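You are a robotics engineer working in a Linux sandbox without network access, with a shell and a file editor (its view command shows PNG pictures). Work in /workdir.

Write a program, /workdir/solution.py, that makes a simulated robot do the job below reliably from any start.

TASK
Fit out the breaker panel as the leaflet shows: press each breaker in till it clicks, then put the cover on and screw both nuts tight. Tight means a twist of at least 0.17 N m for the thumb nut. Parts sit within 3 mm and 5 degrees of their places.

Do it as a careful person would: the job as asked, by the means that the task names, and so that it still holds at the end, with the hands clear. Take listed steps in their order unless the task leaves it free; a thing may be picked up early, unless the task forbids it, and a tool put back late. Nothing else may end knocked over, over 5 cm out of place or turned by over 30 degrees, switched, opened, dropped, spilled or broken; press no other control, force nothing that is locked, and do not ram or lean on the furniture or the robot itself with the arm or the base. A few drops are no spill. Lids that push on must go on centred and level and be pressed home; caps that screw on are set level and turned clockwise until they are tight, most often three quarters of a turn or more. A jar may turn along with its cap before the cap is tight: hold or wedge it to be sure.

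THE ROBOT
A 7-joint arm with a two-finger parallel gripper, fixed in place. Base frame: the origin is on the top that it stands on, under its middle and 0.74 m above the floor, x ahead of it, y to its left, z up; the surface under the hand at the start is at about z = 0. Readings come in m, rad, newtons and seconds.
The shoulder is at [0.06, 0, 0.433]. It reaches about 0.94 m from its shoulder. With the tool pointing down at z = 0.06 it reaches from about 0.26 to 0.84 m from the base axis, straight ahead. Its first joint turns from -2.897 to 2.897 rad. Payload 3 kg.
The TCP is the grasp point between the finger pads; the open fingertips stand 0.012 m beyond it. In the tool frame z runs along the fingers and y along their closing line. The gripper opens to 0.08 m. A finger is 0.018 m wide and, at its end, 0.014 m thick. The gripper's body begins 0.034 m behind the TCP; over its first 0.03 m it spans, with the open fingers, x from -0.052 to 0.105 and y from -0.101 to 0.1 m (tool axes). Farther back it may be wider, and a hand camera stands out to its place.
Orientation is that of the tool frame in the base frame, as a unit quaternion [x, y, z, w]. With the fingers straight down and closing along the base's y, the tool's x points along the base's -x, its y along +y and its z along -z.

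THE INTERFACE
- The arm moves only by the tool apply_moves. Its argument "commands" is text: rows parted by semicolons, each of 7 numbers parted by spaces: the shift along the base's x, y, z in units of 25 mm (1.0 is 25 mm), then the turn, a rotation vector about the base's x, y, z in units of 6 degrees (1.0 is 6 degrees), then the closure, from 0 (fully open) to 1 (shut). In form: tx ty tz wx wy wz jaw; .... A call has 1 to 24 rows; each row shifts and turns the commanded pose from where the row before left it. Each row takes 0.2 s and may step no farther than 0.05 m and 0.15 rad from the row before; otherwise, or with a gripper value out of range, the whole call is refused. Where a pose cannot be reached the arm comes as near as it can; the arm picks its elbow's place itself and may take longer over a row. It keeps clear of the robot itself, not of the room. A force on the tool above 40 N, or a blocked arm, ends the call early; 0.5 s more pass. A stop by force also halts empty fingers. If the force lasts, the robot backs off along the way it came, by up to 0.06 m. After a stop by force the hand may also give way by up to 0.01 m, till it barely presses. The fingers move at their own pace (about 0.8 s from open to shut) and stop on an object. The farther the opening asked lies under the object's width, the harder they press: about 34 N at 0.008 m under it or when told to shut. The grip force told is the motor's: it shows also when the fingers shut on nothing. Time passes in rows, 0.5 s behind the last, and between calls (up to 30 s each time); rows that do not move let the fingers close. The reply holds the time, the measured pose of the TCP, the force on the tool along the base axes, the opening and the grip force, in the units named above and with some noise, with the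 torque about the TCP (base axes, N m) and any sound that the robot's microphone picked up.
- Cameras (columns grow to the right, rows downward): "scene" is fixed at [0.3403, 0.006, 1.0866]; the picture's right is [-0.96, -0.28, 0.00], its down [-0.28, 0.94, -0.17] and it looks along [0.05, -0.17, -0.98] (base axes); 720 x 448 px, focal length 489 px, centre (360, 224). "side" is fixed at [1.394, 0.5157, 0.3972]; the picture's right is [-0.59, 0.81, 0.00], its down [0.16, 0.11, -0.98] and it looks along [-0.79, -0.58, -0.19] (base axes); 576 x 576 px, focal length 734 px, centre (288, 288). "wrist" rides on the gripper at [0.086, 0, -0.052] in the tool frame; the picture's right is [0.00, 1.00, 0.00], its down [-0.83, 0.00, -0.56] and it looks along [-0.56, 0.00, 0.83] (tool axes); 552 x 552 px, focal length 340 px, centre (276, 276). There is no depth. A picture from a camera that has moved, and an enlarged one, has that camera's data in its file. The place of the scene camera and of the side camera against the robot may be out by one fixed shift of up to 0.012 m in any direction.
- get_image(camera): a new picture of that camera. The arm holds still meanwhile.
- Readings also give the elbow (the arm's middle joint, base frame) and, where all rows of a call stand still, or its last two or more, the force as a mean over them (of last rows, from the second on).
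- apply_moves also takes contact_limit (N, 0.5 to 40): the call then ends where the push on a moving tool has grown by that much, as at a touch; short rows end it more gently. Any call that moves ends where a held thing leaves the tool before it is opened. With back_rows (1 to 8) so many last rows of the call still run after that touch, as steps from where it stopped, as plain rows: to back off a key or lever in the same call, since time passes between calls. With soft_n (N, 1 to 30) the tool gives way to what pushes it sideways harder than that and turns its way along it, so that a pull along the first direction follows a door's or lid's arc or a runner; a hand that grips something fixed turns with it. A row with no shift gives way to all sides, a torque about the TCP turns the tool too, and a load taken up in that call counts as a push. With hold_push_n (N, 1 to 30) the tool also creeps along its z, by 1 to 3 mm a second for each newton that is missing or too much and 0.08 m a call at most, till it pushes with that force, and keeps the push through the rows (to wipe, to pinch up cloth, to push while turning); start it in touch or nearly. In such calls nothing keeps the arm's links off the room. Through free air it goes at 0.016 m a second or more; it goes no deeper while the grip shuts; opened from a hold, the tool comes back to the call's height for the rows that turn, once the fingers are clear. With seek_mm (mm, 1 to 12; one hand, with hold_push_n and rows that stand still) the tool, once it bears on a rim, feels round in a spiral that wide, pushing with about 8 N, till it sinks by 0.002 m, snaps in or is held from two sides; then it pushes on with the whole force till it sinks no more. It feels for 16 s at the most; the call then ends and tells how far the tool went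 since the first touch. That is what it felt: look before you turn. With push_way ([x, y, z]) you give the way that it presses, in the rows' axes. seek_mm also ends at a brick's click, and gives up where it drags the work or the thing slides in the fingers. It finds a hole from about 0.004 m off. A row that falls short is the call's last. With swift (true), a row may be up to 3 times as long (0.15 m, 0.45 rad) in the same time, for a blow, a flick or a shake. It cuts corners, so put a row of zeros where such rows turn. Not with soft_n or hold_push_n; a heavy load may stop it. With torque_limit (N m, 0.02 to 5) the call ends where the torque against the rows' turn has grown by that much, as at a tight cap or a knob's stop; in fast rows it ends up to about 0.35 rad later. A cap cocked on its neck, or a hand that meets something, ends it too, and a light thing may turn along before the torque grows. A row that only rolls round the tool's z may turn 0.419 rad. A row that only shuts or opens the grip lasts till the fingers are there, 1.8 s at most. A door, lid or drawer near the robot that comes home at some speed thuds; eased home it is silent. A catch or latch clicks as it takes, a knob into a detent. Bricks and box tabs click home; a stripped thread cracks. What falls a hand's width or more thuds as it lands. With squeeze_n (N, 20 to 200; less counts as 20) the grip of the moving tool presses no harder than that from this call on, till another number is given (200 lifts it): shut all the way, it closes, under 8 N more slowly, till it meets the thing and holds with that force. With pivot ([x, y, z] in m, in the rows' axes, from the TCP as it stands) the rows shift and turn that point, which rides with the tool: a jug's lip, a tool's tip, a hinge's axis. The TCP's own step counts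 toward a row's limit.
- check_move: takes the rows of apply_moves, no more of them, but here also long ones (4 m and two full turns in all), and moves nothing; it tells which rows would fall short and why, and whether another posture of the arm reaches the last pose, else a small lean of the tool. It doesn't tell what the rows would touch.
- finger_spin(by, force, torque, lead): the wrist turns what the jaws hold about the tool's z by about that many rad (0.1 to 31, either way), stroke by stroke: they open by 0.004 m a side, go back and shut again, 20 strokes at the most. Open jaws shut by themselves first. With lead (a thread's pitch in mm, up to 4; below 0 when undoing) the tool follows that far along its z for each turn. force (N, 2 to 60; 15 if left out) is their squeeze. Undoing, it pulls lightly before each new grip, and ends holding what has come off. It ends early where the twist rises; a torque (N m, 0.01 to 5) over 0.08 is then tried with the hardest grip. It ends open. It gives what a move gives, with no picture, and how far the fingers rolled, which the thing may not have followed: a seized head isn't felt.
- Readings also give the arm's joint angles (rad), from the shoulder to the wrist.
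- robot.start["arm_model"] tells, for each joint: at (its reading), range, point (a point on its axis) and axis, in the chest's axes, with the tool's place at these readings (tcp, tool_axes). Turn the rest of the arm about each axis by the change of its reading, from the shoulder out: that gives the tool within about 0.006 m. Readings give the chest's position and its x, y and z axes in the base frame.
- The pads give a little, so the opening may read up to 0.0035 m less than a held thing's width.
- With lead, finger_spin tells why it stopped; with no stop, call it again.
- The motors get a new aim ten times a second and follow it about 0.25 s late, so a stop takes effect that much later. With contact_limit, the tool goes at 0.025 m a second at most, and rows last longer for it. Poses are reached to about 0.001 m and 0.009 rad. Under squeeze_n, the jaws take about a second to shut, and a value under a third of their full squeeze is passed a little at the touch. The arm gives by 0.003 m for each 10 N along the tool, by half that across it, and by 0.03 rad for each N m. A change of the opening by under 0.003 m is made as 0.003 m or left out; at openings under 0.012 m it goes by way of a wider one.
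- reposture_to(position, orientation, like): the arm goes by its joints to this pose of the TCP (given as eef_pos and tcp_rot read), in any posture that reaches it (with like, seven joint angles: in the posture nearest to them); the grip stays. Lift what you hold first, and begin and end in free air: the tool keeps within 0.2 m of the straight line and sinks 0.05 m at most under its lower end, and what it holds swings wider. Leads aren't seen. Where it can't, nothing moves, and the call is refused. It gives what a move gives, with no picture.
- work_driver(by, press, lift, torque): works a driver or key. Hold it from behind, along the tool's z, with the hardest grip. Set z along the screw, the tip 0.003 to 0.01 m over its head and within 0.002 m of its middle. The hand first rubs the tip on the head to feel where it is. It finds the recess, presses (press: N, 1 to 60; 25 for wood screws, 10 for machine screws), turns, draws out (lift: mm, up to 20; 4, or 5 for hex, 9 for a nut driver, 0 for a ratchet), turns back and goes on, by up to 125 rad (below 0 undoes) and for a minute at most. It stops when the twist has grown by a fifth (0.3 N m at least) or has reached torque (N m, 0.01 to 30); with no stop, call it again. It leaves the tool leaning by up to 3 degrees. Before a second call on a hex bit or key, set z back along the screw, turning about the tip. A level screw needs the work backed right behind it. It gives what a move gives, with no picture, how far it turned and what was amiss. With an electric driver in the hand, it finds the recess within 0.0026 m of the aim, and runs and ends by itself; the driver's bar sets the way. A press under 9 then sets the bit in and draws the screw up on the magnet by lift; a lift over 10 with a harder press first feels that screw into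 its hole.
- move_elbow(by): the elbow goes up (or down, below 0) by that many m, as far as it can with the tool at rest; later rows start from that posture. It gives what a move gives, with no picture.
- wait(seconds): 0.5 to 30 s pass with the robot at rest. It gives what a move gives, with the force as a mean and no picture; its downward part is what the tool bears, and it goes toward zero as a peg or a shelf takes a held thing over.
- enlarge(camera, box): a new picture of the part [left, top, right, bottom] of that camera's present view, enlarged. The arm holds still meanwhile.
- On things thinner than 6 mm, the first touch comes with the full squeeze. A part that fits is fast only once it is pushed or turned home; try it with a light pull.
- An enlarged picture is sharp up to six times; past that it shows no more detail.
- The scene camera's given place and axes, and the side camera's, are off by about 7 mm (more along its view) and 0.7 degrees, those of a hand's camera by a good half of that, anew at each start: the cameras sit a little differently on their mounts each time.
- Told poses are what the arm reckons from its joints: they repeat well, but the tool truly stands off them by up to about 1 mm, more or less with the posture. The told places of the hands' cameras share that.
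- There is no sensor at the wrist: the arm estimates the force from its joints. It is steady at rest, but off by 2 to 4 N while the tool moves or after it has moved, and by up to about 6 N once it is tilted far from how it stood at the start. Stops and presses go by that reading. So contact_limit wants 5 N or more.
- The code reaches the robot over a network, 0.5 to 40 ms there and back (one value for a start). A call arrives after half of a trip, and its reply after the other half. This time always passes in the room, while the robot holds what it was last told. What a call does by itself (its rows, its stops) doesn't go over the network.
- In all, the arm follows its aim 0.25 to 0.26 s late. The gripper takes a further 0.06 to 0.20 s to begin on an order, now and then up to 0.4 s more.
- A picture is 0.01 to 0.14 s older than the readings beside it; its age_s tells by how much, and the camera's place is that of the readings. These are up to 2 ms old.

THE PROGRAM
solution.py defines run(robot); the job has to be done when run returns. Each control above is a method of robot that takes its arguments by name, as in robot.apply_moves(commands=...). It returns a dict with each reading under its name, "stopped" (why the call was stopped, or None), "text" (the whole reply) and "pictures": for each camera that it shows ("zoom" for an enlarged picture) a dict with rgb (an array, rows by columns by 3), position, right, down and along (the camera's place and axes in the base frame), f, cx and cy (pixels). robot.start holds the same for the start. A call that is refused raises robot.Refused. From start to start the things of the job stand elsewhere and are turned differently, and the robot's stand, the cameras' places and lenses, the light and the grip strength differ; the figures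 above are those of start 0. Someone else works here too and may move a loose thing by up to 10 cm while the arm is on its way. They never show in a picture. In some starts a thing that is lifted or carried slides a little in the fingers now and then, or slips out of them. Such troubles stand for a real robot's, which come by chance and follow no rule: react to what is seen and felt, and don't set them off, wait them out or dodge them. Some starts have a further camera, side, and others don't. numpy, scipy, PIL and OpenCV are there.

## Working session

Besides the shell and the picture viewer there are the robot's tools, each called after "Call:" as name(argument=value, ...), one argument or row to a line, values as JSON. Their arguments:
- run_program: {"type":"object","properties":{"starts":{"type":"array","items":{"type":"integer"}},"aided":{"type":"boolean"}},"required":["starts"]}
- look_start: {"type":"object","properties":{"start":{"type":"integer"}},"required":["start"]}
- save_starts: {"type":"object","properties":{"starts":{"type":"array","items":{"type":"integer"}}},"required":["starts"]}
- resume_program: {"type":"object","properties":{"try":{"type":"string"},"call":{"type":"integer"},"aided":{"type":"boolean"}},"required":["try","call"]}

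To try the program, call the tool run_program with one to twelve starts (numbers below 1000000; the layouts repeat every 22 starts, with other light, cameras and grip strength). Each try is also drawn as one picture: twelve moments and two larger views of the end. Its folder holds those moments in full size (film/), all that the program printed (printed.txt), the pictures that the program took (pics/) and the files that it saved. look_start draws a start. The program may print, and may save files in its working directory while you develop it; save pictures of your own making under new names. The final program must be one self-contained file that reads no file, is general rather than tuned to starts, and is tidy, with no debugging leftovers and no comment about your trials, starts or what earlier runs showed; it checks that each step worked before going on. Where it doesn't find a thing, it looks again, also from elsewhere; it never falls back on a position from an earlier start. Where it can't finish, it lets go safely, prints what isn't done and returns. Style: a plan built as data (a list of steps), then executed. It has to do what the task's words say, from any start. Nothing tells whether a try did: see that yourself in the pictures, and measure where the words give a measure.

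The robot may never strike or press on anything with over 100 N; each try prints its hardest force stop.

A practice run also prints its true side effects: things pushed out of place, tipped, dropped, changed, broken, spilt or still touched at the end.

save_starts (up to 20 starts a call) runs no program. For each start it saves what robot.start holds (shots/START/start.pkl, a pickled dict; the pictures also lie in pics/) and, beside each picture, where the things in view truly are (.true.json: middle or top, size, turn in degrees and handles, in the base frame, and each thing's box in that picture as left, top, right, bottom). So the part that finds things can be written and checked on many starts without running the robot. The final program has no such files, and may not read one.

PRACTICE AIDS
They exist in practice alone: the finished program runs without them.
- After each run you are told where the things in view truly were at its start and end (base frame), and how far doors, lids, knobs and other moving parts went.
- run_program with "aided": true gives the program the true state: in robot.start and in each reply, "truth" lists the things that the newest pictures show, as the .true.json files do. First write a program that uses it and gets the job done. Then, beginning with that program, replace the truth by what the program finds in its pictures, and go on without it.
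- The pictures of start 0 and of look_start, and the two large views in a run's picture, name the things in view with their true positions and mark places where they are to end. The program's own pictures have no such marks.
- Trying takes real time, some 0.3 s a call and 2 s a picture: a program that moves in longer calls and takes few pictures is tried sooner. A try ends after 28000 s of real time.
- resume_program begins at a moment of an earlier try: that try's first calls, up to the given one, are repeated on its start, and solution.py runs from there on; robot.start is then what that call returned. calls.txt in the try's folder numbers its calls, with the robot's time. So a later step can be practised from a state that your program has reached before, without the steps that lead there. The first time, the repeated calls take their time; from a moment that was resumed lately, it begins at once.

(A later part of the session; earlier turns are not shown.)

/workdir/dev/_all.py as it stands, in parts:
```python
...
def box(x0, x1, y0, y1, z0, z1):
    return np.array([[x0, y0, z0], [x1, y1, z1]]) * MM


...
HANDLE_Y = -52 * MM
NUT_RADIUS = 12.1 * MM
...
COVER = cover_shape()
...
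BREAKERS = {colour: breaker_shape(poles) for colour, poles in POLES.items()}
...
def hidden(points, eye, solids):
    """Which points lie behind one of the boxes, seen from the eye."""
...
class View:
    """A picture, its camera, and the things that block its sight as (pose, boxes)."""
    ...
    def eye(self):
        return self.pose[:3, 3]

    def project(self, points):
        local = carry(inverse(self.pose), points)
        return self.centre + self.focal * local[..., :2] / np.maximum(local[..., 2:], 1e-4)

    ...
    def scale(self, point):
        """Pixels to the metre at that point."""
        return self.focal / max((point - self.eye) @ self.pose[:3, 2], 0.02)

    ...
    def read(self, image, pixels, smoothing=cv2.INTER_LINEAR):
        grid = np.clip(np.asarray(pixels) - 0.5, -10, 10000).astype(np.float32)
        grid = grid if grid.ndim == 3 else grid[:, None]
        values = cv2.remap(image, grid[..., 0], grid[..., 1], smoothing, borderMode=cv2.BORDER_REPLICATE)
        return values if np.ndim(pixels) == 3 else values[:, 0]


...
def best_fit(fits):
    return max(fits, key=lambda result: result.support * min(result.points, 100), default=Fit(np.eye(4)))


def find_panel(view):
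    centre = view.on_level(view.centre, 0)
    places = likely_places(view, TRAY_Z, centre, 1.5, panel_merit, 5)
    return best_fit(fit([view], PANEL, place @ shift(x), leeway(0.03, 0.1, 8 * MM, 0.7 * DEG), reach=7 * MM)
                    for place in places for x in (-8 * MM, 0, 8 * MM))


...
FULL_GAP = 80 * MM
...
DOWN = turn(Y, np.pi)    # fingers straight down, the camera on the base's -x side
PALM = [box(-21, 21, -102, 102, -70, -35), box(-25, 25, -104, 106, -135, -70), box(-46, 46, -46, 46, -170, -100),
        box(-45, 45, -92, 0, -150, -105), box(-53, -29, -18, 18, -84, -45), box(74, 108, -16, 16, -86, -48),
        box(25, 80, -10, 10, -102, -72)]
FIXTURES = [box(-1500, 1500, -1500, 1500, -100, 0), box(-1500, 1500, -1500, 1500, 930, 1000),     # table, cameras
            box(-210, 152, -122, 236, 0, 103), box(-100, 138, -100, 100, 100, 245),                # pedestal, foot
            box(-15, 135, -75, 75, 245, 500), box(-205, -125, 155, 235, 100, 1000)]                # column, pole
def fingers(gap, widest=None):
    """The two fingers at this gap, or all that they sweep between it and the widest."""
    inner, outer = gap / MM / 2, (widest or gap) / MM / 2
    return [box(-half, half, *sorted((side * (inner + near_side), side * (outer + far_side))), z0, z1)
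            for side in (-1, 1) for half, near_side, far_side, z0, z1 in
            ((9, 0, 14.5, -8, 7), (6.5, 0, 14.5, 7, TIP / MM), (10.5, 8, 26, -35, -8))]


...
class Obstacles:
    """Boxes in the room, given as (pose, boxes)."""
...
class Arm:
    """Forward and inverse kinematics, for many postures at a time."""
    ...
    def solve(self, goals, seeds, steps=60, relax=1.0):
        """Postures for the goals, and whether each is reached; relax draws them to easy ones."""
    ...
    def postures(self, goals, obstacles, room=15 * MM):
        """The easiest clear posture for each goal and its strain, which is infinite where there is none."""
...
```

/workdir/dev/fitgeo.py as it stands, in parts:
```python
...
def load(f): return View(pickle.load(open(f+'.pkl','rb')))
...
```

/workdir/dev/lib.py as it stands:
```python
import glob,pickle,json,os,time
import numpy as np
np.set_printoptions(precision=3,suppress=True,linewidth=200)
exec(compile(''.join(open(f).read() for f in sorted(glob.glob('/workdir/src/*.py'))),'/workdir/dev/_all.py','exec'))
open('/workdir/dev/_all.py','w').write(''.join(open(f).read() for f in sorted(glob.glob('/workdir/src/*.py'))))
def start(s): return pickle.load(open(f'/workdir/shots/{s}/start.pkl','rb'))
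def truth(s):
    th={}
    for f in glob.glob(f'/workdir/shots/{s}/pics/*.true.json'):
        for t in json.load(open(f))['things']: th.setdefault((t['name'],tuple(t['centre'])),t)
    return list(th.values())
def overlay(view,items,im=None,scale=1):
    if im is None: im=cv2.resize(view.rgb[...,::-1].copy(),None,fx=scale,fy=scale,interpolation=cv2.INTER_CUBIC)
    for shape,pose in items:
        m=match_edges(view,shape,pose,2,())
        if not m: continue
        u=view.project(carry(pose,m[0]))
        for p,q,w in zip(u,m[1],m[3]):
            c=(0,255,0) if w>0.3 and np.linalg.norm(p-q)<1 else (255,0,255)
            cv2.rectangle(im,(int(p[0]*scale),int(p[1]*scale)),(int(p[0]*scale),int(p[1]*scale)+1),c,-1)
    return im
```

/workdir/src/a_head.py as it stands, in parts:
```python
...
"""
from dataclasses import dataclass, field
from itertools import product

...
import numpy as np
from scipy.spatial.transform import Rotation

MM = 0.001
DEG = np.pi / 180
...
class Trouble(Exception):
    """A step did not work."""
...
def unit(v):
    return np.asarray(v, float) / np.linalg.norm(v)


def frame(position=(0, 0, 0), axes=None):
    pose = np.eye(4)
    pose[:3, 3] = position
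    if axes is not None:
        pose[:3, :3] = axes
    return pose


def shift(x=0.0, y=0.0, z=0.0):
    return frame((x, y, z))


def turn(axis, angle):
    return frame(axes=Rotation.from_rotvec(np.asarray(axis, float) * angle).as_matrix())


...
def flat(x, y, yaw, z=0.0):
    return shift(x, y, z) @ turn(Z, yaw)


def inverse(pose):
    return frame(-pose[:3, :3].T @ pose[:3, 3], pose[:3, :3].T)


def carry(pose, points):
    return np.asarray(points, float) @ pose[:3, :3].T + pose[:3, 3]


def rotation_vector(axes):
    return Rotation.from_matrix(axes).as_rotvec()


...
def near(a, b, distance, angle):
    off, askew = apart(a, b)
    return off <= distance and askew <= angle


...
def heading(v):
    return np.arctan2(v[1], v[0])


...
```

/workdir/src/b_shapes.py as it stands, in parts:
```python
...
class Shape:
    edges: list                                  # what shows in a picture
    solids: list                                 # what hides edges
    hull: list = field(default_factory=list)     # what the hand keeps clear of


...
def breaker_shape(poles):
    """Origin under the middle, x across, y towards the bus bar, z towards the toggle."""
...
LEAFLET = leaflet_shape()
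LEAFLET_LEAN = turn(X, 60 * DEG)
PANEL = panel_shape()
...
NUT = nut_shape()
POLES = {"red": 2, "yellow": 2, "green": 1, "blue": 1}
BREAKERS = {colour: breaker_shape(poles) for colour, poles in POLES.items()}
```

View /workdir/v/m.png

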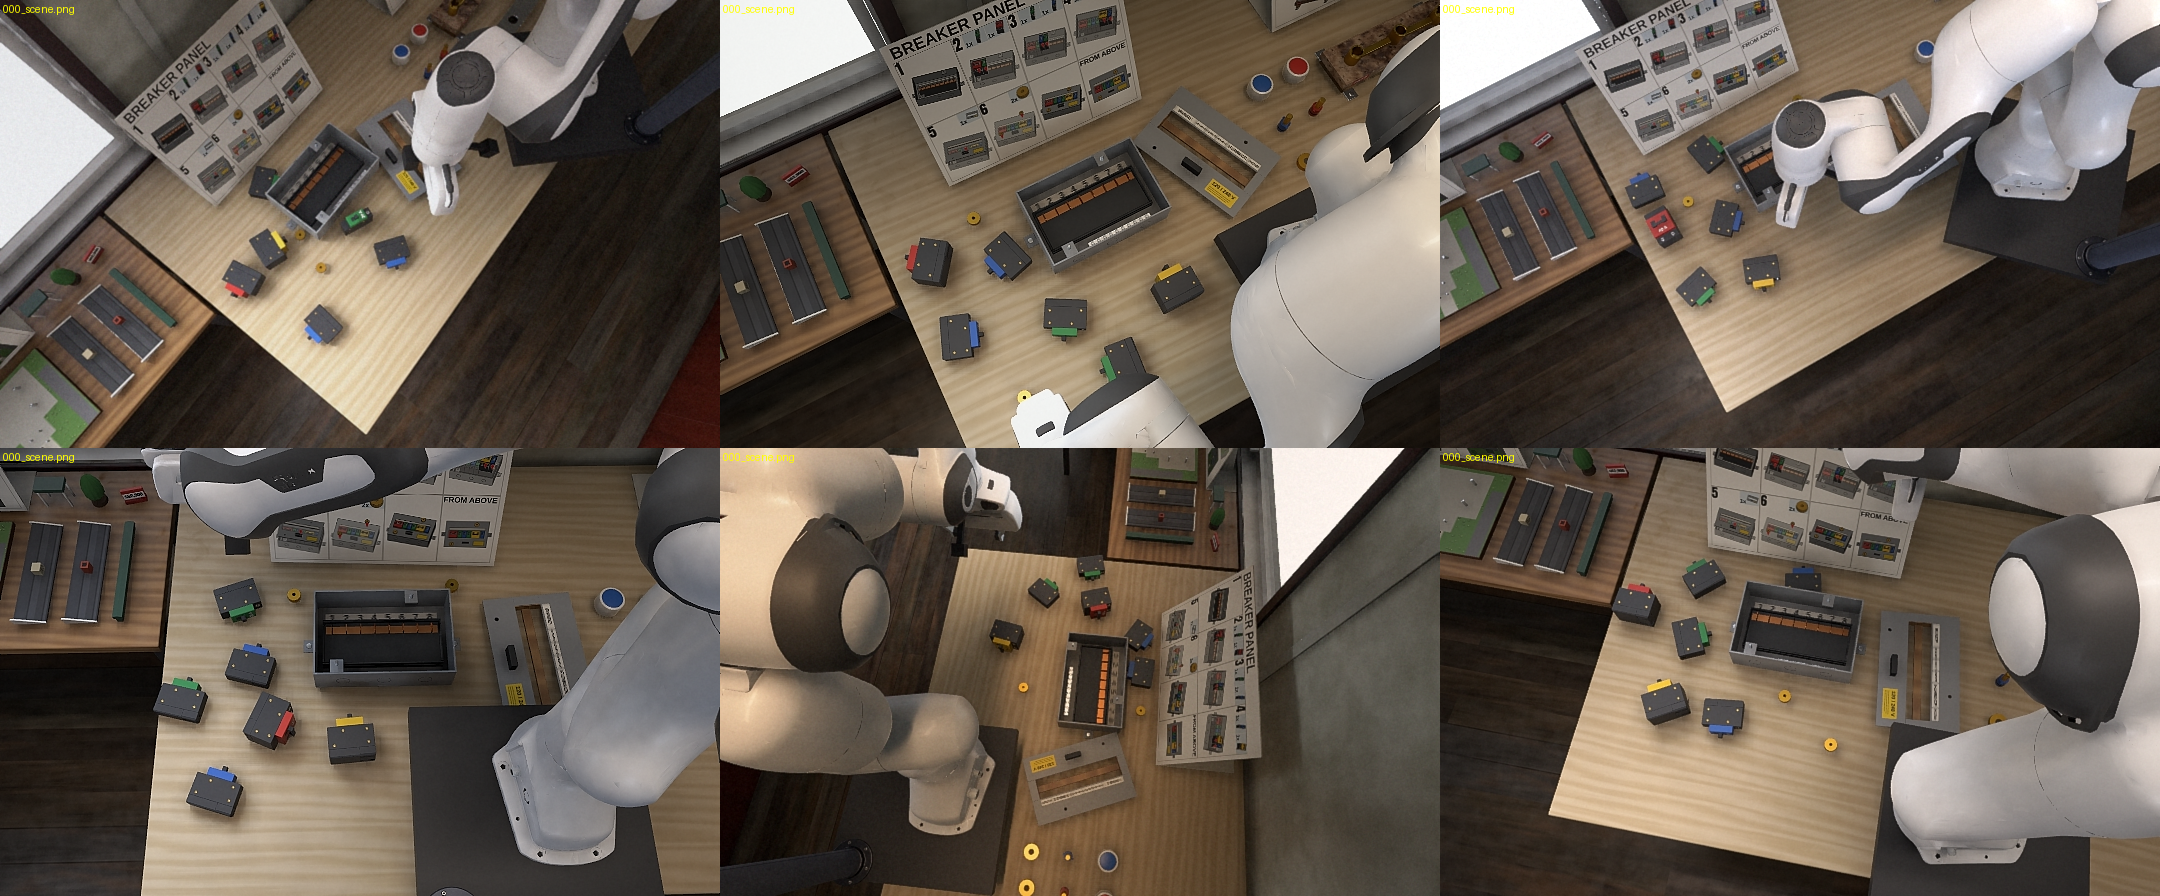

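View /workdir/v/m2.png

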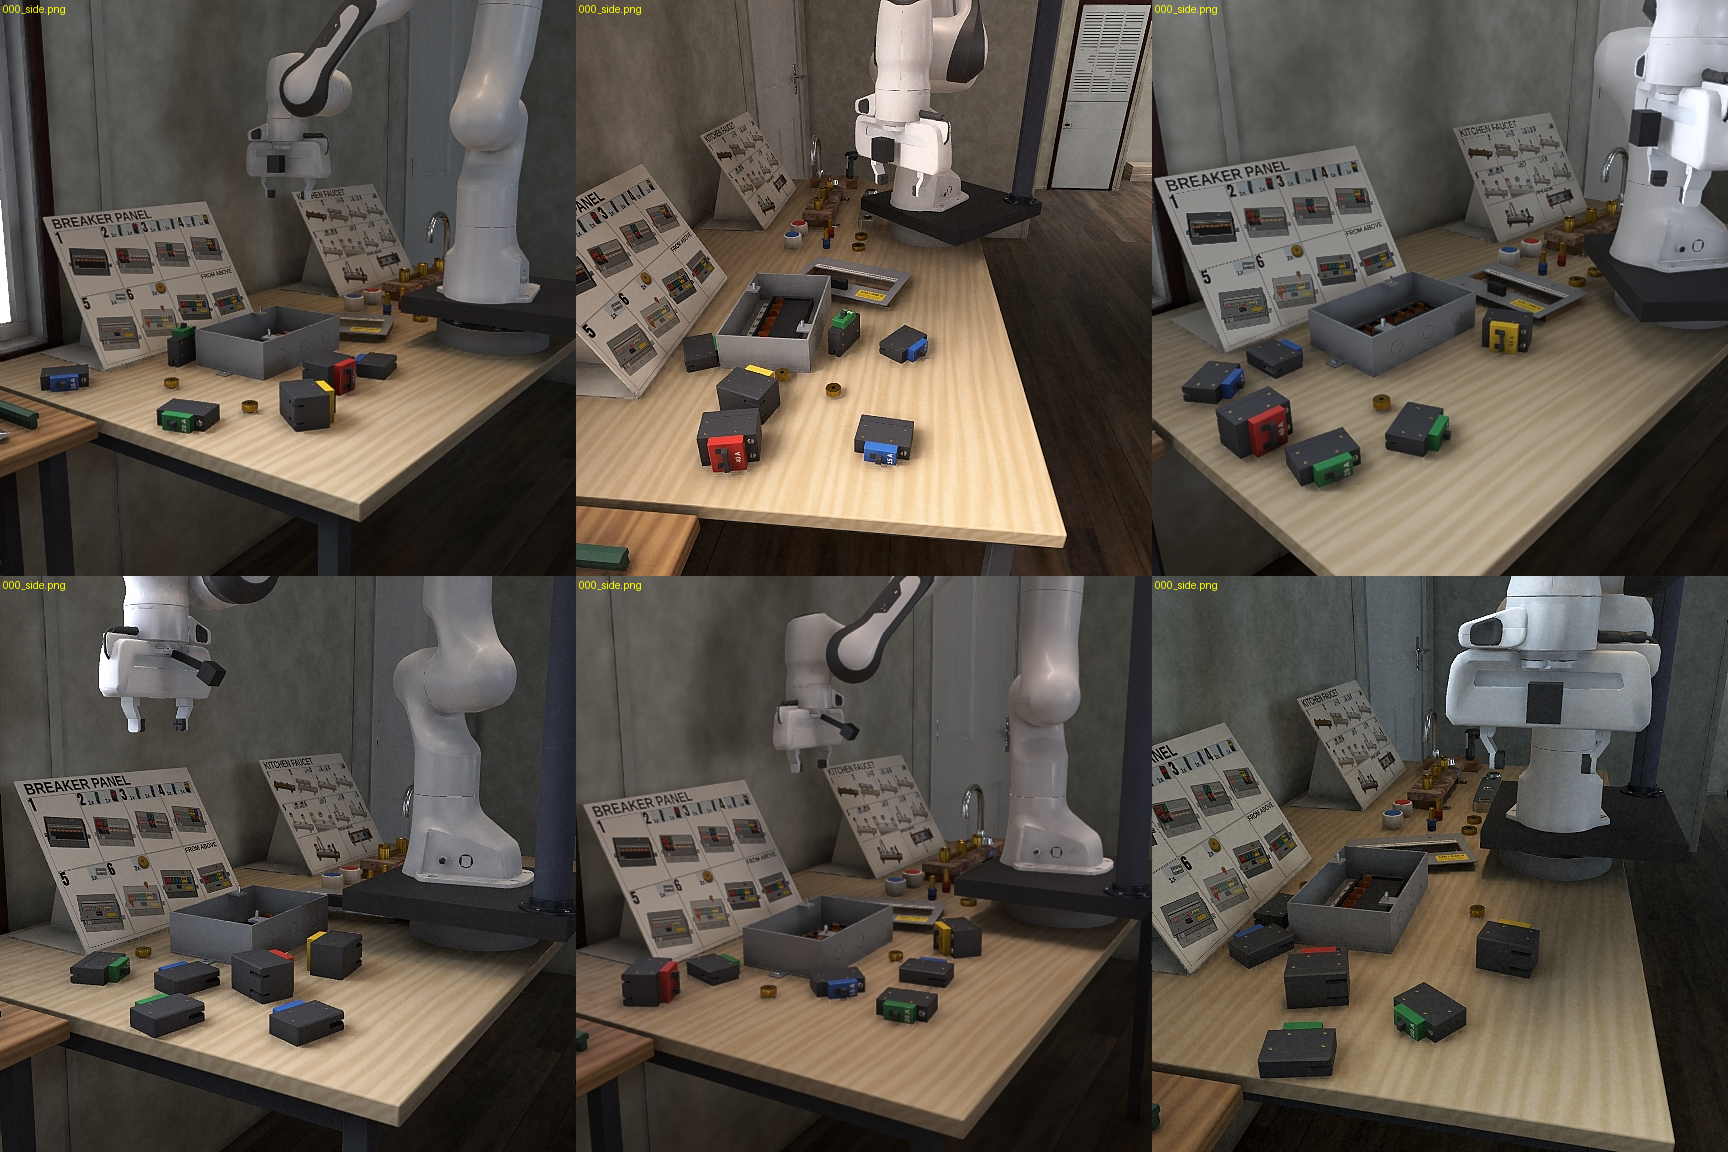

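```bash
cd /workdir; cat > src/f_hand.py <<'E'
# ---------------------------------------------------------------- moving and looking

HOVER = 75 * MM          # this far back from a grip, the wrist camera looks right at it
ROOM = 25 * MM           # kept round the arm on its longer ways


class Hand:
    """The robot's controls in terms of poses."""

    def __init__(self, robot):
        self.robot = robot
        self.arm = Arm(robot.start)
        self.random = np.random.default_rng(0)
        self.mount = np.eye(4)      # the wrist camera's true place against its told one
        self.closure = 0.0
        self.load = None            # what is held: (its pose in the tool frame, its boxes)
        self.note(robot.start)

    def note(self, reply):
        self.reply = reply
        self.pose = frame(reply["eef_pos"], Rotation.from_quat(reply["tcp_rot"]).as_matrix())
        self.joints = np.array(reply["joint angles"], float)
        self.gap = float(reply["finger_gap"])
        self.force = np.array(reply["ft_force"], float)
        return reply.get("stopped")

    def send(self, steps, **options):
        """Run rows, each a shift and a rotation vector; tells why they were stopped, if they were."""
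        rows = [" ".join(f"{value:.4f}" for value in (*step[:3] / (25 * MM), *step[3:] / (6 * DEG), self.closure))
                for step in steps]
        for first in range(0, len(rows), 24):
            if self.note(self.robot.apply_moves(commands="; ".join(rows[first:first + 24]), **options)):
                return self.reply["stopped"]
        return None

    def miss(self, goal):
        return np.r_[goal[:3, 3] - self.pose[:3, 3], rotation_vector(goal[:3, :3] @ self.pose[:3, :3].T)]

    def move(self, goal, stride=15 * MM, **options):
        """Go straight to the goal."""
        way = self.miss(goal)
        count = int(max(np.linalg.norm(way[:3]) / stride, np.linalg.norm(way[3:]) / 0.08)) + 1
        return self.send([way / count] * count + [np.zeros(6)], **options)

    def settle(self, goal, within=0.2 * MM, **options):
        """Go to the goal and take up what the arm falls short of it."""
        for _ in range(4):
            if near(self.pose, goal, within, within / 0.08):
                break
            if self.move(goal, **options):
                return self.reply["stopped"]
        return None

    def open(self, gap=FULL_GAP):
        self.closure = float(np.clip(1 - gap / FULL_GAP, 0, 1))
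        self.load = None
        self.send([np.zeros(6)] * 3)

    def shut(self, squeeze=200):
        self.closure = 1.0
        self.send([np.zeros(6)] * 4, squeeze_n=squeeze)

    def clearance(self, joints, obstacles):
        tools = self.arm.tools(joints)
        room = np.minimum(self.arm.clearance(joints, obstacles), obstacles.clearance(tools, PALM + fingers(self.gap)))
        if self.load:
            room = np.minimum(room, obstacles.clearance(tools, self.load[1], self.load[0]))
        return room

    def route(self, goal, obstacles):
        """Postures from here to the goal posture, with clear ways between them."""
        ends = np.array([self.joints, goal])
        tools, tight = self.arm.tools(ends), self.clearance(ends, obstacles)
        inward = -np.c_[tools[:, :2, 3], np.zeros(2)]
        raised = [self.arm.solve([shift(*(rise * Z + pull * way)) @ tool for tool, way in zip(tools, inward)], ends, 20, 0)[0]
                  for rise, pull in ((0.04, 0), (0.1, 0), (0.1, 0.1), (0.2, 0.1), (0.3, -0.2))]
        shares = self.random.random((40, 1))
        scattered = [a + shares * (b - a) + self.random.normal(0, 0.2, (40, 7)) * self.random.random((40, 1)) * 2
                     for a, b in raised[1::2]]
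        nodes = np.clip(np.concatenate(raised + scattered), self.arm.low, self.arm.high)
        nodes = np.concatenate([ends, nodes[self.clearance(nodes, obstacles) > min(ROOM, tight.min())]])
        lengths = 0.2 + np.linalg.norm((nodes[:, None] - nodes) * [1, 1.5, 1, 1, 0.5, 0.5, 0.3], axis=2)
        clear = {}

        def passable(a, b):
            if (a, b) not in clear:
                way = np.linspace(nodes[a], nodes[b], int(np.abs(nodes[b] - nodes[a]).max() / 0.03) + 2)
                gone = np.linalg.norm(self.arm.tools(way)[:, None, :3, 3] - tools[:, :3, 3], axis=2)
                needed = np.minimum(ROOM, (tight - 2 * MM + 0.08 * gone).min(1))
                clear[a, b] = (self.clearance(way, obstacles) > needed).all()
            lengths[a, b] *= clear[a, b]
            return clear[a, b]

        for _ in range(400):
            before, path = dijkstra(lengths, indices=0, return_predecessors=True)[1], [1]
            while path[0] > 0:
                path.insert(0, before[path[0]])
            if path[0] < 0:
                break
            if all(passable(a, b) for a, b in zip(path, path[1:])):
                return nodes[path]
        raise Trouble("no clear way for the arm")

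    def travel(self, goal, obstacles):
        """Go to a posture round the obstacles."""
        path = self.route(goal, obstacles)
        for a, b in zip(path, path[1:]):
            for joints in np.linspace(a, b, int((np.abs(b - a) / [0.5, 0.5, 0.5, 0.5, 1, 1, 1.5]).max()) + 2)[1:]:
                tool = self.arm.tools(joints)[0]
                try:
                    stopped = self.note(self.robot.reposture_to(
                        position=tool[:3, 3].tolist(), like=joints.tolist(),
                        orientation=Rotation.from_matrix(tool[:3, :3]).as_quat().tolist()))
                except self.robot.Refused as refusal:
                    raise Trouble(f"the arm refused its way: {refusal}")
                if stopped:
                    raise Trouble(f"the arm was stopped on its way: {stopped}")

    def view(self, picture):
        stubs = [solid + [[-1.5 * MM], [1.5 * MM]] for solid in fingers(self.gap)]
        return View(picture, self.mount, [(self.pose, stubs)])

    def look(self):
        return self.view(self.robot.get_image(camera="wrist")["pictures"]["wrist"])

    def zoom(self, wide, point, size):
        """An enlargement of the wide view, of a square of this size round a point."""
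        half = np.clip(size / 2 * wide.scale(point), wide.size[0] / 12, wide.size.min() / 2)
        middle = np.clip(wide.project(point), half, wide.size - half)
        square = [int(round(value)) for value in (*(middle - half), *(middle + half))]
        return self.view(self.robot.enlarge(camera="wrist", box=square)["pictures"]["zoom"])


E
cat > src/g_grips.py <<'E'
# ---------------------------------------------------------------- grips

@dataclass
class Grip:
    pose: np.ndarray     # of the tool, in the part's frame
    width: float
    cost: float = 0.0

    @property
    def opening(self):
        return min(self.width + 14 * MM, FULL_GAP)

    @property
    def hand(self):
        return PALM + fingers(self.width, self.opening)


def pinches(shape, solid, axis, middle, step, turns=range(0, 360, 10), penalty=0.0):
    """Grips on the two faces of a box across one axis, with the pads well on them and the hand clear of the part."""
    others = [k for k in range(3) if k != axis]
    centre, width = solid.mean(0), solid[1, axis] - solid[0, axis]
    ticks = [centre[k] + step * np.arange(-n, n + 1) for k in others
             for n in [int(((solid[1, k] - solid[0, k]) / 2 + 3 * MM) / step)]]
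    places = np.tile(centre, (len(ticks[0]) * len(ticks[1]), 1))
    places[:, others] = list(product(*ticks))
    closing, first = np.eye(3)[axis], np.eye(3)[others[0]]
    axes = [np.array([np.cross(side * closing, along), side * closing, along]).T for side in (-1, 1)
            for along in (turn(closing, angle * DEG)[:3, :3] @ first for angle in turns)]
    poses = np.array([frame(place, each) for place in places for each in axes])
    pad = np.array([(x, 0, z) for x in np.linspace(-7.5, 7.5, 6) for z in np.linspace(-7, 8, 6)]) * MM
    spots = np.einsum("nij,kj->nki", poses[:, :3, :3], pad) + poses[:, None, :3, 3]
    share = ((spots > solid[0]) & (spots < solid[1])).all(2).mean(1)
    lever = np.linalg.norm((poses[:, :3, 3] - middle)[:, others], axis=1)
    cost = penalty + 1.5 * (1 - share) + 15 * lever
    keep = np.flatnonzero(share >= 0.4)
    hand = PALM + fingers(width + 3 * MM, min(width + 14 * MM, FULL_GAP))
    keep = keep[Obstacles([(np.eye(4), shape.hull)]).clearance(poses[keep], hand) > 1.4 * MM]
    return [Grip(poses[k], width, cost[k]) for k in keep]


@cache
def grips(kind):
    """All ways to hold a loose part of this kind."""
    if kind == "nut":
        return [Grip(shift(z=rise) @ turn(Z, yaw * DEG) @ turn(Y, lean * DEG) @ DOWN, 2 * NUT_RADIUS,
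                     lean ** 2 / 600 + 100 * (rise - 12.5 * MM))
                for yaw in range(0, 360, 15) for lean in range(-40, 41, 10) for rise in np.array([12.5, 14.5]) * MM]
    if kind == "cover":
        handle, middle = COVER.solids[-1], np.array([0, HANDLE_Y, 0.012])
        return (pinches(COVER, handle, 1, middle, 2.5 * MM, range(0, 360, 10))
                + pinches(COVER, handle, 0, middle, 2.5 * MM, range(0, 360, 10), 1.0))
    shape, middle = BREAKERS[kind], np.array([0, 0, 0.03])
    half = shape.solids[0][1, 0] / MM
    found = pinches(shape, box(-half, half, -22, 22, 52, 65), 1, middle, 2.5 * MM)
    found += pinches(shape, box(-half, half, -38, 38, 3, 51), 1, middle, 6 * MM, range(0, 360, 15), 1.5)
    found += pinches(shape, box(-half, half, -38, 38, 3, 52), 0, middle, 10 * MM, range(0, 360, 15), 0.3)
    for y0, y1, top in ((-36, -22, 52), (22, 36, 52), (-22, -3, 65), (5, 22, 65)):
        found += pinches(shape, box(-half, half, y0, y1, 0, top), 2, middle, 4 * MM, range(0, 360, 15), 0.3)
    return found


E
sed -i 's/^from itertools import product/from functools import cache\nfrom itertools import product/; s/^from scipy.spatial.transform import Rotation/from scipy.sparse.csgraph import dijkstra\nfrom scipy.spatial.transform import Rotation/' src/a_head.py
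cat > dev/t.py <<'E'
exec(open('/workdir/dev/lib.py').read())
for k in ['green','red','nut','cover']:
    t=time.time(); g=grips(k); print(k,len(g),time.time()-t)
    import collections
    print(collections.Counter(round(x.width*1000) for x in g))
a=Arm(start(0)); ob=Obstacles([(np.eye(4),FIXTURES)])
G=[shift(0.5,y,0.05)@DOWN for y in np.linspace(-.3,.3,100)]
t=time.time(); q,s=a.postures(G,ob); print(time.time()-t)
E
python3 dev/t.py
```

```text
green 3120 0.4136958122253418
Counter({76: 1328, 65: 702, 24: 686, 44: 240, 52: 164})
red 4360 0.7973177433013916
Counter({76: 1638, 65: 964, 50: 686, 44: 612, 52: 460})
nut 432 0.009353399276733398
Counter({24: 432})
cover 1641 0.441741943359375
Counter({12: 1186, 40: 455})
0.2413485050201416
```

```bash
cd /workdir; df -h . | tail -1; free -g | head -2; ls runs/007_start0/pics | head -8; du -sh runs/*; cat runs/007_start0/pics/$(ls runs/007_start0/pics | grep zoom.json | head -1); python3 - <<'E'
import pickle
s=pickle.load(open('/workdir/shots/0/start.pkl','rb')); print({k:v for k,v in s.items() if k not in('pictures','arm_model')})
E
```

```text
/dev/vda        252G  1.7G   80G   3% /
               total        used        free      shared  buff/cache   available
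Mem:               3           0           3           0           0           3
000_scene.json
000_scene.png
000_side.json
000_side.png
000_wrist.json
000_wrist.png
005_wrist.json
005_wrist.png
1.4M	runs/003_start3
9.9M	runs/004_start0
8.9M	runs/005_start0
55M	runs/006_start0
76M	runs/007_start0
{"position": [0.3478, -0.296, 0.3703], "right": [-0.0029, 1.0, -0.0028], "down": [1.0, 0.0029, 0.0026], "along": [0.0026, -0.0028, -1.0], "f": 650.2, "cx": 275.0, "cy": 276.0, "age_s": 0.018}{'stopped': None, 'text': 'time: 0.0\neef_pos: [0.12, -0.4208, 0.2875]\ntcp_rot: [0.0, 1.0, 0.0, 0.0]\nft_force: [0.0, 0.0, 0.0]\nmoment: [0.0, 0.0, 0.0]\nfinger_gap: 0.08\ngripper_force: 0.0\njoint angles: [-1.426, -0.119, -0.003, 2.632, 0.0, 0.63, -1.429]\nelbow: [0.066, -0.0439, 0.7569]\nchest position: [0.0001, -0.0, 0.4329]\nchest axes: [[1.0, 0.0, 0.0], [0.0, 1.0, 0.0], [0.0, 0.0, 1.0]]', 'time': 0.0, 'eef_pos': [0.12, -0.4208, 0.2875], 'tcp_rot': [0.0, 1.0, 0.0, 0.0], 'ft_force': [0.0, 0.0, 0.0], 'moment': [0.0, 0.0, 0.0], 'finger_gap': 0.08, 'gripper_force': 0.0, 'joint angles': [-1.426, -0.119, -0.003, 2.632, 0.0, 0.63, -1.429], 'elbow': [0.066, -0.0439, 0.7569], 'chest position': [0.0001, -0.0, 0.4329], 'chest axes': [[1.0, 0.0, 0.0], [0.0, 1.0, 0.0], [0.0, 0.0, 1.0]]}
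```

```bash
cd /workdir; cat > src/h_bench.py <<'E'
# ---------------------------------------------------------------- what is known of the table

@dataclass(eq=False)
class Part:
    kind: str
    pose: np.ndarray
    sharpness: float = 0.0     # pixels to the metre in the picture that it was last measured in
    fitted: bool = False

    @property
    def shape(self):
        return SHAPES[self.kind]

    @property
    def middle(self):
        return carry(self.pose, self.shape.middle)


class Bench:
    """The panel, the leaflet and the parts, as they were last seen."""

    def __init__(self, panel):
        self.panel = panel
        self.leaflet = None
        self.parts = []

    def surroundings(self):
        """The leaflet, the wall behind it, and the ends of the table, where other work stands."""
        if self.leaflet is None:
            leaflet, hull = self.panel @ shift(y=0.11) @ LEAFLET_LEAN, [box(-400, 400, -4, 307, -150, 4)]
        else:
            leaflet, hull = self.leaflet, LEAFLET.hull
        wall = carry(inverse(self.panel) @ leaflet, (0, 0.303, 0))[1] / MM + 20
        return [(leaflet, hull), (self.panel, [box(-1500, 1500, wall, 900, 0, 1000), box(390, 1500, -150, 900, 0, 56),
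                                               box(560, 1500, -150, 900, 0, 280), box(-1500, -500, -100, 900, 0, 60)])]

    def obstacles(self, *without, table=True):
        parts = [(part.pose, part.shape.hull) for part in self.parts if part not in without]
        return Obstacles([(np.eye(4), FIXTURES[0 if table else 1:]), (self.panel, PANEL.hull), *self.surroundings(), *parts])

    def blinds(self, *without):
        """What may hide things from a camera."""
        things = [(np.eye(4), FIXTURES[2:]), (self.panel, PANEL.solids[:5])]
        things += [] if self.leaflet is None else [(self.leaflet, LEAFLET.solids)]
        return things + [(part.pose, part.shape.solids) for part in self.parts if part not in without]


E
python3 - <<'E'
import re
p='/workdir/src/b_shapes.py'; s=open(p).read()
s=s.replace("""    hull: list = field(default_factory=list)     # what the hand keeps clear of
""","""    hull: list                                   # what the hand keeps clear of

    @property
    def middle(self):
        return (np.min(self.hull, (0, 1)) + np.max(self.hull, (0, 1))) / 2
""")
s=s.replace("""BREAKERS = {colour: breaker_shape(poles) for colour, poles in POLES.items()}
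""","""BREAKERS = {colour: breaker_shape(poles) for colour, poles in POLES.items()}
SHAPES = {**BREAKERS, "cover": COVER, "nut": NUT}
""")
open(p,'w').write(s)
p='/workdir/src/a_head.py'; s=open(p).read()
s=s.replace("dataclass, field","dataclass"); open(p,'w').write(s)
E
cat > src/j_survey.py <<'E'
# ---------------------------------------------------------------- getting to know the table

def go_and_look(hand, bench, target, distance, pitches=(17, 34)):
    """A wrist picture of a point from about that far, or None if the camera can't be brought there."""
    aim = CAMERA[:3, :3] @ unit((0, -0.12, 1))
    tools = np.array([turn(Z, yaw * DEG) @ DOWN @ turn(Y, pitch * DEG) for yaw in range(0, 360, 30) for pitch in pitches])
    eyes = target - distance * tools[:, :3, :3] @ aim
    tools[:, :3, 3] = eyes - tools[:, :3, :3] @ CAMERA[:3, 3]
    obstacles = bench.obstacles()
    joints, strain = hand.arm.postures(tools, obstacles, ROOM)
    cost = strain + 0.3 * np.abs(joints - hand.joints).sum(1) + np.where(hand.clearance(joints, obstacles) > ROOM, 0, np.inf)
    for k, eye in enumerate(eyes):
        cost[k] += 3 * any(hidden(carry(inverse(pose), [target]), carry(inverse(pose), eye), solids)[0]
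                           for pose, solids in bench.blinds()[:3])
    if not np.isfinite(cost.min()):
        return None
    hand.travel(joints[cost.argmin()], obstacles)
    return hand.look()


def lookout(hand, bearing):
    """The posture with the hand drawn in and raised, towards a bearing."""
    tool = shift(*hand.arm.points[0][:2]) @ turn(Z, bearing) @ shift(0.33, 0, 0.42) @ DOWN
    return hand.arm.solve(tool, np.r_[bearing, hand.joints[1:6], 0])[0][0]


def locate_panel(hand):
    """The panel's rough pose, from the fixed cameras or else from the wrist, with the arm at several bearings."""
    found = find_panel(View(hand.robot.start["pictures"]["scene"]))
    fixtures, first = Obstacles([(np.eye(4), FIXTURES)]), hand.joints[0]
    hand.travel(lookout(hand, first), fixtures)
    for bearing in sorted(np.arange(-135, 46, 45) * DEG, key=lambda angle: abs(angle - first)):
        if found.support > 0.68:
            break
        hand.travel(lookout(hand, bearing), fixtures)
        scene = View(hand.robot.get_image(camera="scene")["pictures"]["scene"])
        found = best_fit([found, find_panel(scene), find_panel(hand.look())])
    if found.support < 0.55:
        raise Trouble("the panel was not found")
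    return flat(*found.pose[:2, 3], heading(found.pose[:3, 0]))


def spin_over_panel(hand, bench):
    """Pictures from above the panel, with only the last joint turned between them."""
    obstacles = bench.obstacles()
    tools = [bench.panel @ shift(0, -0.015, 0.22) @ turn(Z, yaw) @ DOWN for yaw in np.arange(4) * np.pi / 2]
    joints, strain = hand.arm.postures(tools, obstacles)
    if not np.isfinite(strain.min()):
        raise Trouble("the panel is out of reach")
    views = []
    for spin in np.linspace(hand.arm.high[6] - 0.4, hand.arm.low[6] + 0.4, 4):
        hand.travel(np.r_[joints[strain.argmin(), :6], spin], obstacles)
        views.append(hand.look())
    return views


E
cat > dev/build.py <<'E'
import sys,glob
src=''.join(open(f).read() for f in sorted(glob.glob('/workdir/src/*.py')) if len(sys.argv)==1 or sys.argv[1]=='rec' or 'z_' not in f)
if len(sys.argv)>1:
    src+='\n\n'+open('/workdir/dev/rec.py').read()
    for f in sys.argv[1:]:
        if f!='rec': src+='\n\n'+open(f).read()
open('/workdir/solution.py','w').write(src.rstrip()+'\n')
compile(src,'solution.py','exec')
E
cat > dev/rec.py <<'E'
import pickle, time
np.set_printoptions(precision=4,suppress=True,linewidth=200)
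_view=Hand.view
_count=[0]
def _rec_view(self,picture):
    v=_view(self,picture)
    _count[0]+=1; v.number=_count[0]
    pickle.dump(dict(picture=dict(picture),pose=self.pose,gap=self.gap,mount=self.mount,joints=self.joints,truth=getattr(self,'_truth',None),load=self.load,bench=getattr(self,'_bench',None) and (self._bench.panel,self._bench.leaflet,[(p.kind,p.pose,p.fitted) for p in self._bench.parts])),open('v%03d.pkl'%_count[0],'wb'))
    return v
Hand.view=_rec_view
class _Spy:
    def __init__(s,robot,hand): s._r=robot; s._h=hand
    def __getattr__(s,n):
        a=getattr(s._r,n)
        if n in('start','Refused'): return a
        def f(**k):
            r=a(**k)
            if 'truth' in r and n in('get_image','enlarge'): s._h._truth=r['truth']
            t=r.get('text','')
            extra=[l for l in t.split('\n') if not l.startswith(('time:','eef_pos','tcp_rot','ft_force','moment','finger_gap','gripper_force','joint angles','elbow','chest','joints allow','mean force'))]
            if n not in('get_image','enlarge','check_move') and (extra or r.get('stopped')): print('   [%s t=%.1f]'%(n,r.get('time',0)),' | '.join(extra),'STOPPED' if r.get('stopped') else '',r.get('ft_force'))
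            return r
        return f
_init=Hand.__init__
def _rec_init(self,robot):
    _init(self,robot); self.robot=_Spy(robot,self); globals()['HAND']=self
Hand.__init__=_rec_init
_binit=Bench.__init__
def _rec_binit(self,panel):
    _binit(self,panel)
    if 'HAND' in globals(): HAND._bench=self
Bench.__init__=_rec_binit
E
cat > dev/e1.py <<'E'
def run(robot):
    hand=Hand(robot)
    _travel=hand.travel
    def travel(goal,obs):
        t=hand.reply['time']; c=time.process_time(); _travel(goal,obs); print('travel %.1fs cpu %.1f'%(hand.reply['time']-t,time.process_time()-c),'joint miss',(hand.joints-goal).round(3),'pos miss',((hand.pose-hand.arm.tools(goal)[0])[:3,3]*1000).round(1))
    hand.travel=travel
    bench=Bench(locate_panel(hand))
    views=spin_over_panel(hand,bench)
    for x,y in ((0.0,0.13),(-0.22,0.08),(-0.24,-0.15),(0.02,-0.2),(0.25,-0.02)):
        v=go_and_look(hand,bench,carry(bench.panel,(x,y,0)),0.36)
        print(x,y,v is not None)
E
python3 dev/build.py dev/e1.py
```

```text
(no output)
```

Call:
run_program(
  starts=[0],
  aided=true,
)

```text
start 0: the program ran to its end; ended at 41 s after 28 calls; force stops 0; side effects: none; picture: runs/008_start0/film.png
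truly, at the start (base frame, m): panel cover middle [0.116, -0.302, 0.03], turned 111.0 degrees; red double breaker middle [0.435, -0.098, 0.025], turned 114.0 degrees; green breaker middle [0.465, -0.404, 0.037], turned -79.0 degrees; blue breaker middle [0.68, -0.471, 0.012], turned 77.0 degrees; green breaker middle [0.687, -0.188, 0.012], turned 42.0 degrees; yellow double breaker middle [0.567, -0.052, 0.025], turned 170.0 degrees; blue breaker middle [0.32, -0.094, 0.012], turned -50.0 degrees; thumb nut middle [0.583, -0.321, 0.007], turned 131.0 degrees; thumb nut middle [0.593, -0.146, 0.007], turned 66.0 degrees; cover rest middle [0.116, -0.302, 0.009], turned -159.0 degrees; blue knob middle [-0.065, -0.365, 0.019], turned 0.0 degrees; blue cartridge middle [-0.065, -0.275, 0.027], turned -110.0 degrees; panel leaflet middle [0.382, -0.565, 0.133], turned 179.0 degrees; red knob middle [-0.15, -0.365, 0.019], turned 0.0 degrees; red cartridge middle [-0.14, -0.275, 0.027], turned -160.0 degrees; bonnet nut middle [-0.065, -0.19, 0.006], turned 0.0 degrees
truly, at the end (base frame, m): panel cover middle [0.116, -0.302, 0.03], turned 111.0 degrees; red double breaker middle [0.435, -0.098, 0.025], turned 114.0 degrees; green breaker middle [0.465, -0.404, 0.037], turned -79.0 degrees; blue breaker middle [0.68, -0.471, 0.012], turned 77.0 degrees; green breaker middle [0.687, -0.188, 0.012], turned 42.0 degrees; yellow double breaker middle [0.567, -0.052, 0.025], turned 170.0 degrees; blue breaker middle [0.32, -0.094, 0.012], turned -50.0 degrees; thumb nut middle [0.583, -0.321, 0.007], turned 131.0 degrees; thumb nut middle [0.593, -0.146, 0.007], turned 66.0 degrees; cover rest middle [0.116, -0.302, 0.009], turned -159.0 degrees; blue knob middle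 [-0.065, -0.365, 0.019], turned 0.0 degrees; blue cartridge middle [-0.065, -0.275, 0.027], turned -110.0 degrees; bonnet nut middle [-0.065, -0.19, 0.006], turned 0.0 degrees; panel leaflet middle [0.382, -0.565, 0.133], turned 179.0 degrees; red cartridge middle [-0.14, -0.275, 0.027], turned -160.0 degrees; red knob middle [-0.15, -0.365, 0.019], turned 0.0 degrees
travel 8.8s cpu 0.1 joint miss [ 0.03  -0.002 -0.03   0.002 -0.017 -0.002  0.016] pos miss [-0.1  0.1  0.3]
travel 3.7s cpu 0.1 joint miss [-0.015 -0.     0.014  0.003 -0.003 -0.008  0.004] pos miss [-0.3  0.1 -0.3]
travel 3.6s cpu 0.0 joint miss [-0.016  0.002  0.016  0.     0.003 -0.001 -0.004] pos miss [-0.3 -0.  -0.1]
travel 3.7s cpu 0.1 joint miss [-0.02   0.003  0.021 -0.004 -0.     0.004 -0.005] pos miss [ 0.1 -0.  -0.4]
travel 3.7s cpu 0.1 joint miss [-0.027  0.002  0.026  0.    -0.007 -0.001  0.006] pos miss [-0.5  0.  -0.4]
travel 2.1s cpu 0.1 joint miss [ 0.105  0.    -0.101  0.001  0.023 -0.    -0.016] pos miss [0.6 0.2 0.7]
0.0 0.13 True
travel 2.3s cpu 0.1 joint miss [-0.052  0.002  0.048  0.001 -0.043 -0.004  0.029] pos miss [-0.6 -0.7  0.2]
-0.22 0.08 True
travel 3.3s cpu 0.1 joint miss [-0.008  0.001  0.006  0.    -0.013 -0.003  0.011] pos miss [ 0.2 -0.1 -0.1]
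-0.24 -0.15 True
travel 5.2s cpu 0.1 joint miss [ 0.117 -0.001 -0.119  0.001  0.007 -0.004 -0.007] pos miss [-0.3 -0.6 -0.1]
0.02 -0.2 True
travel 4.8s cpu 0.0 joint miss [ 0.059  0.002 -0.058  0.     0.005 -0.001  0.001] pos miss [-0.   0.4 -0.1]
0.25 -0.02 True
```

```bash
cd /workdir; cat >> dev/rec.py <<'E'
_print=print
def print(*a,**k):
    with open('log.txt','a') as f: _print('[%6.1f]'%(HAND.reply['time'] if 'HAND' in globals() else 0),*a,file=f)
    if a and isinstance(a[0],str) and a[0].startswith(('Not done','Done','!')): _print(*a)
E
python3 dev/build.py dev/e1.py
```

```text
(no output)
```

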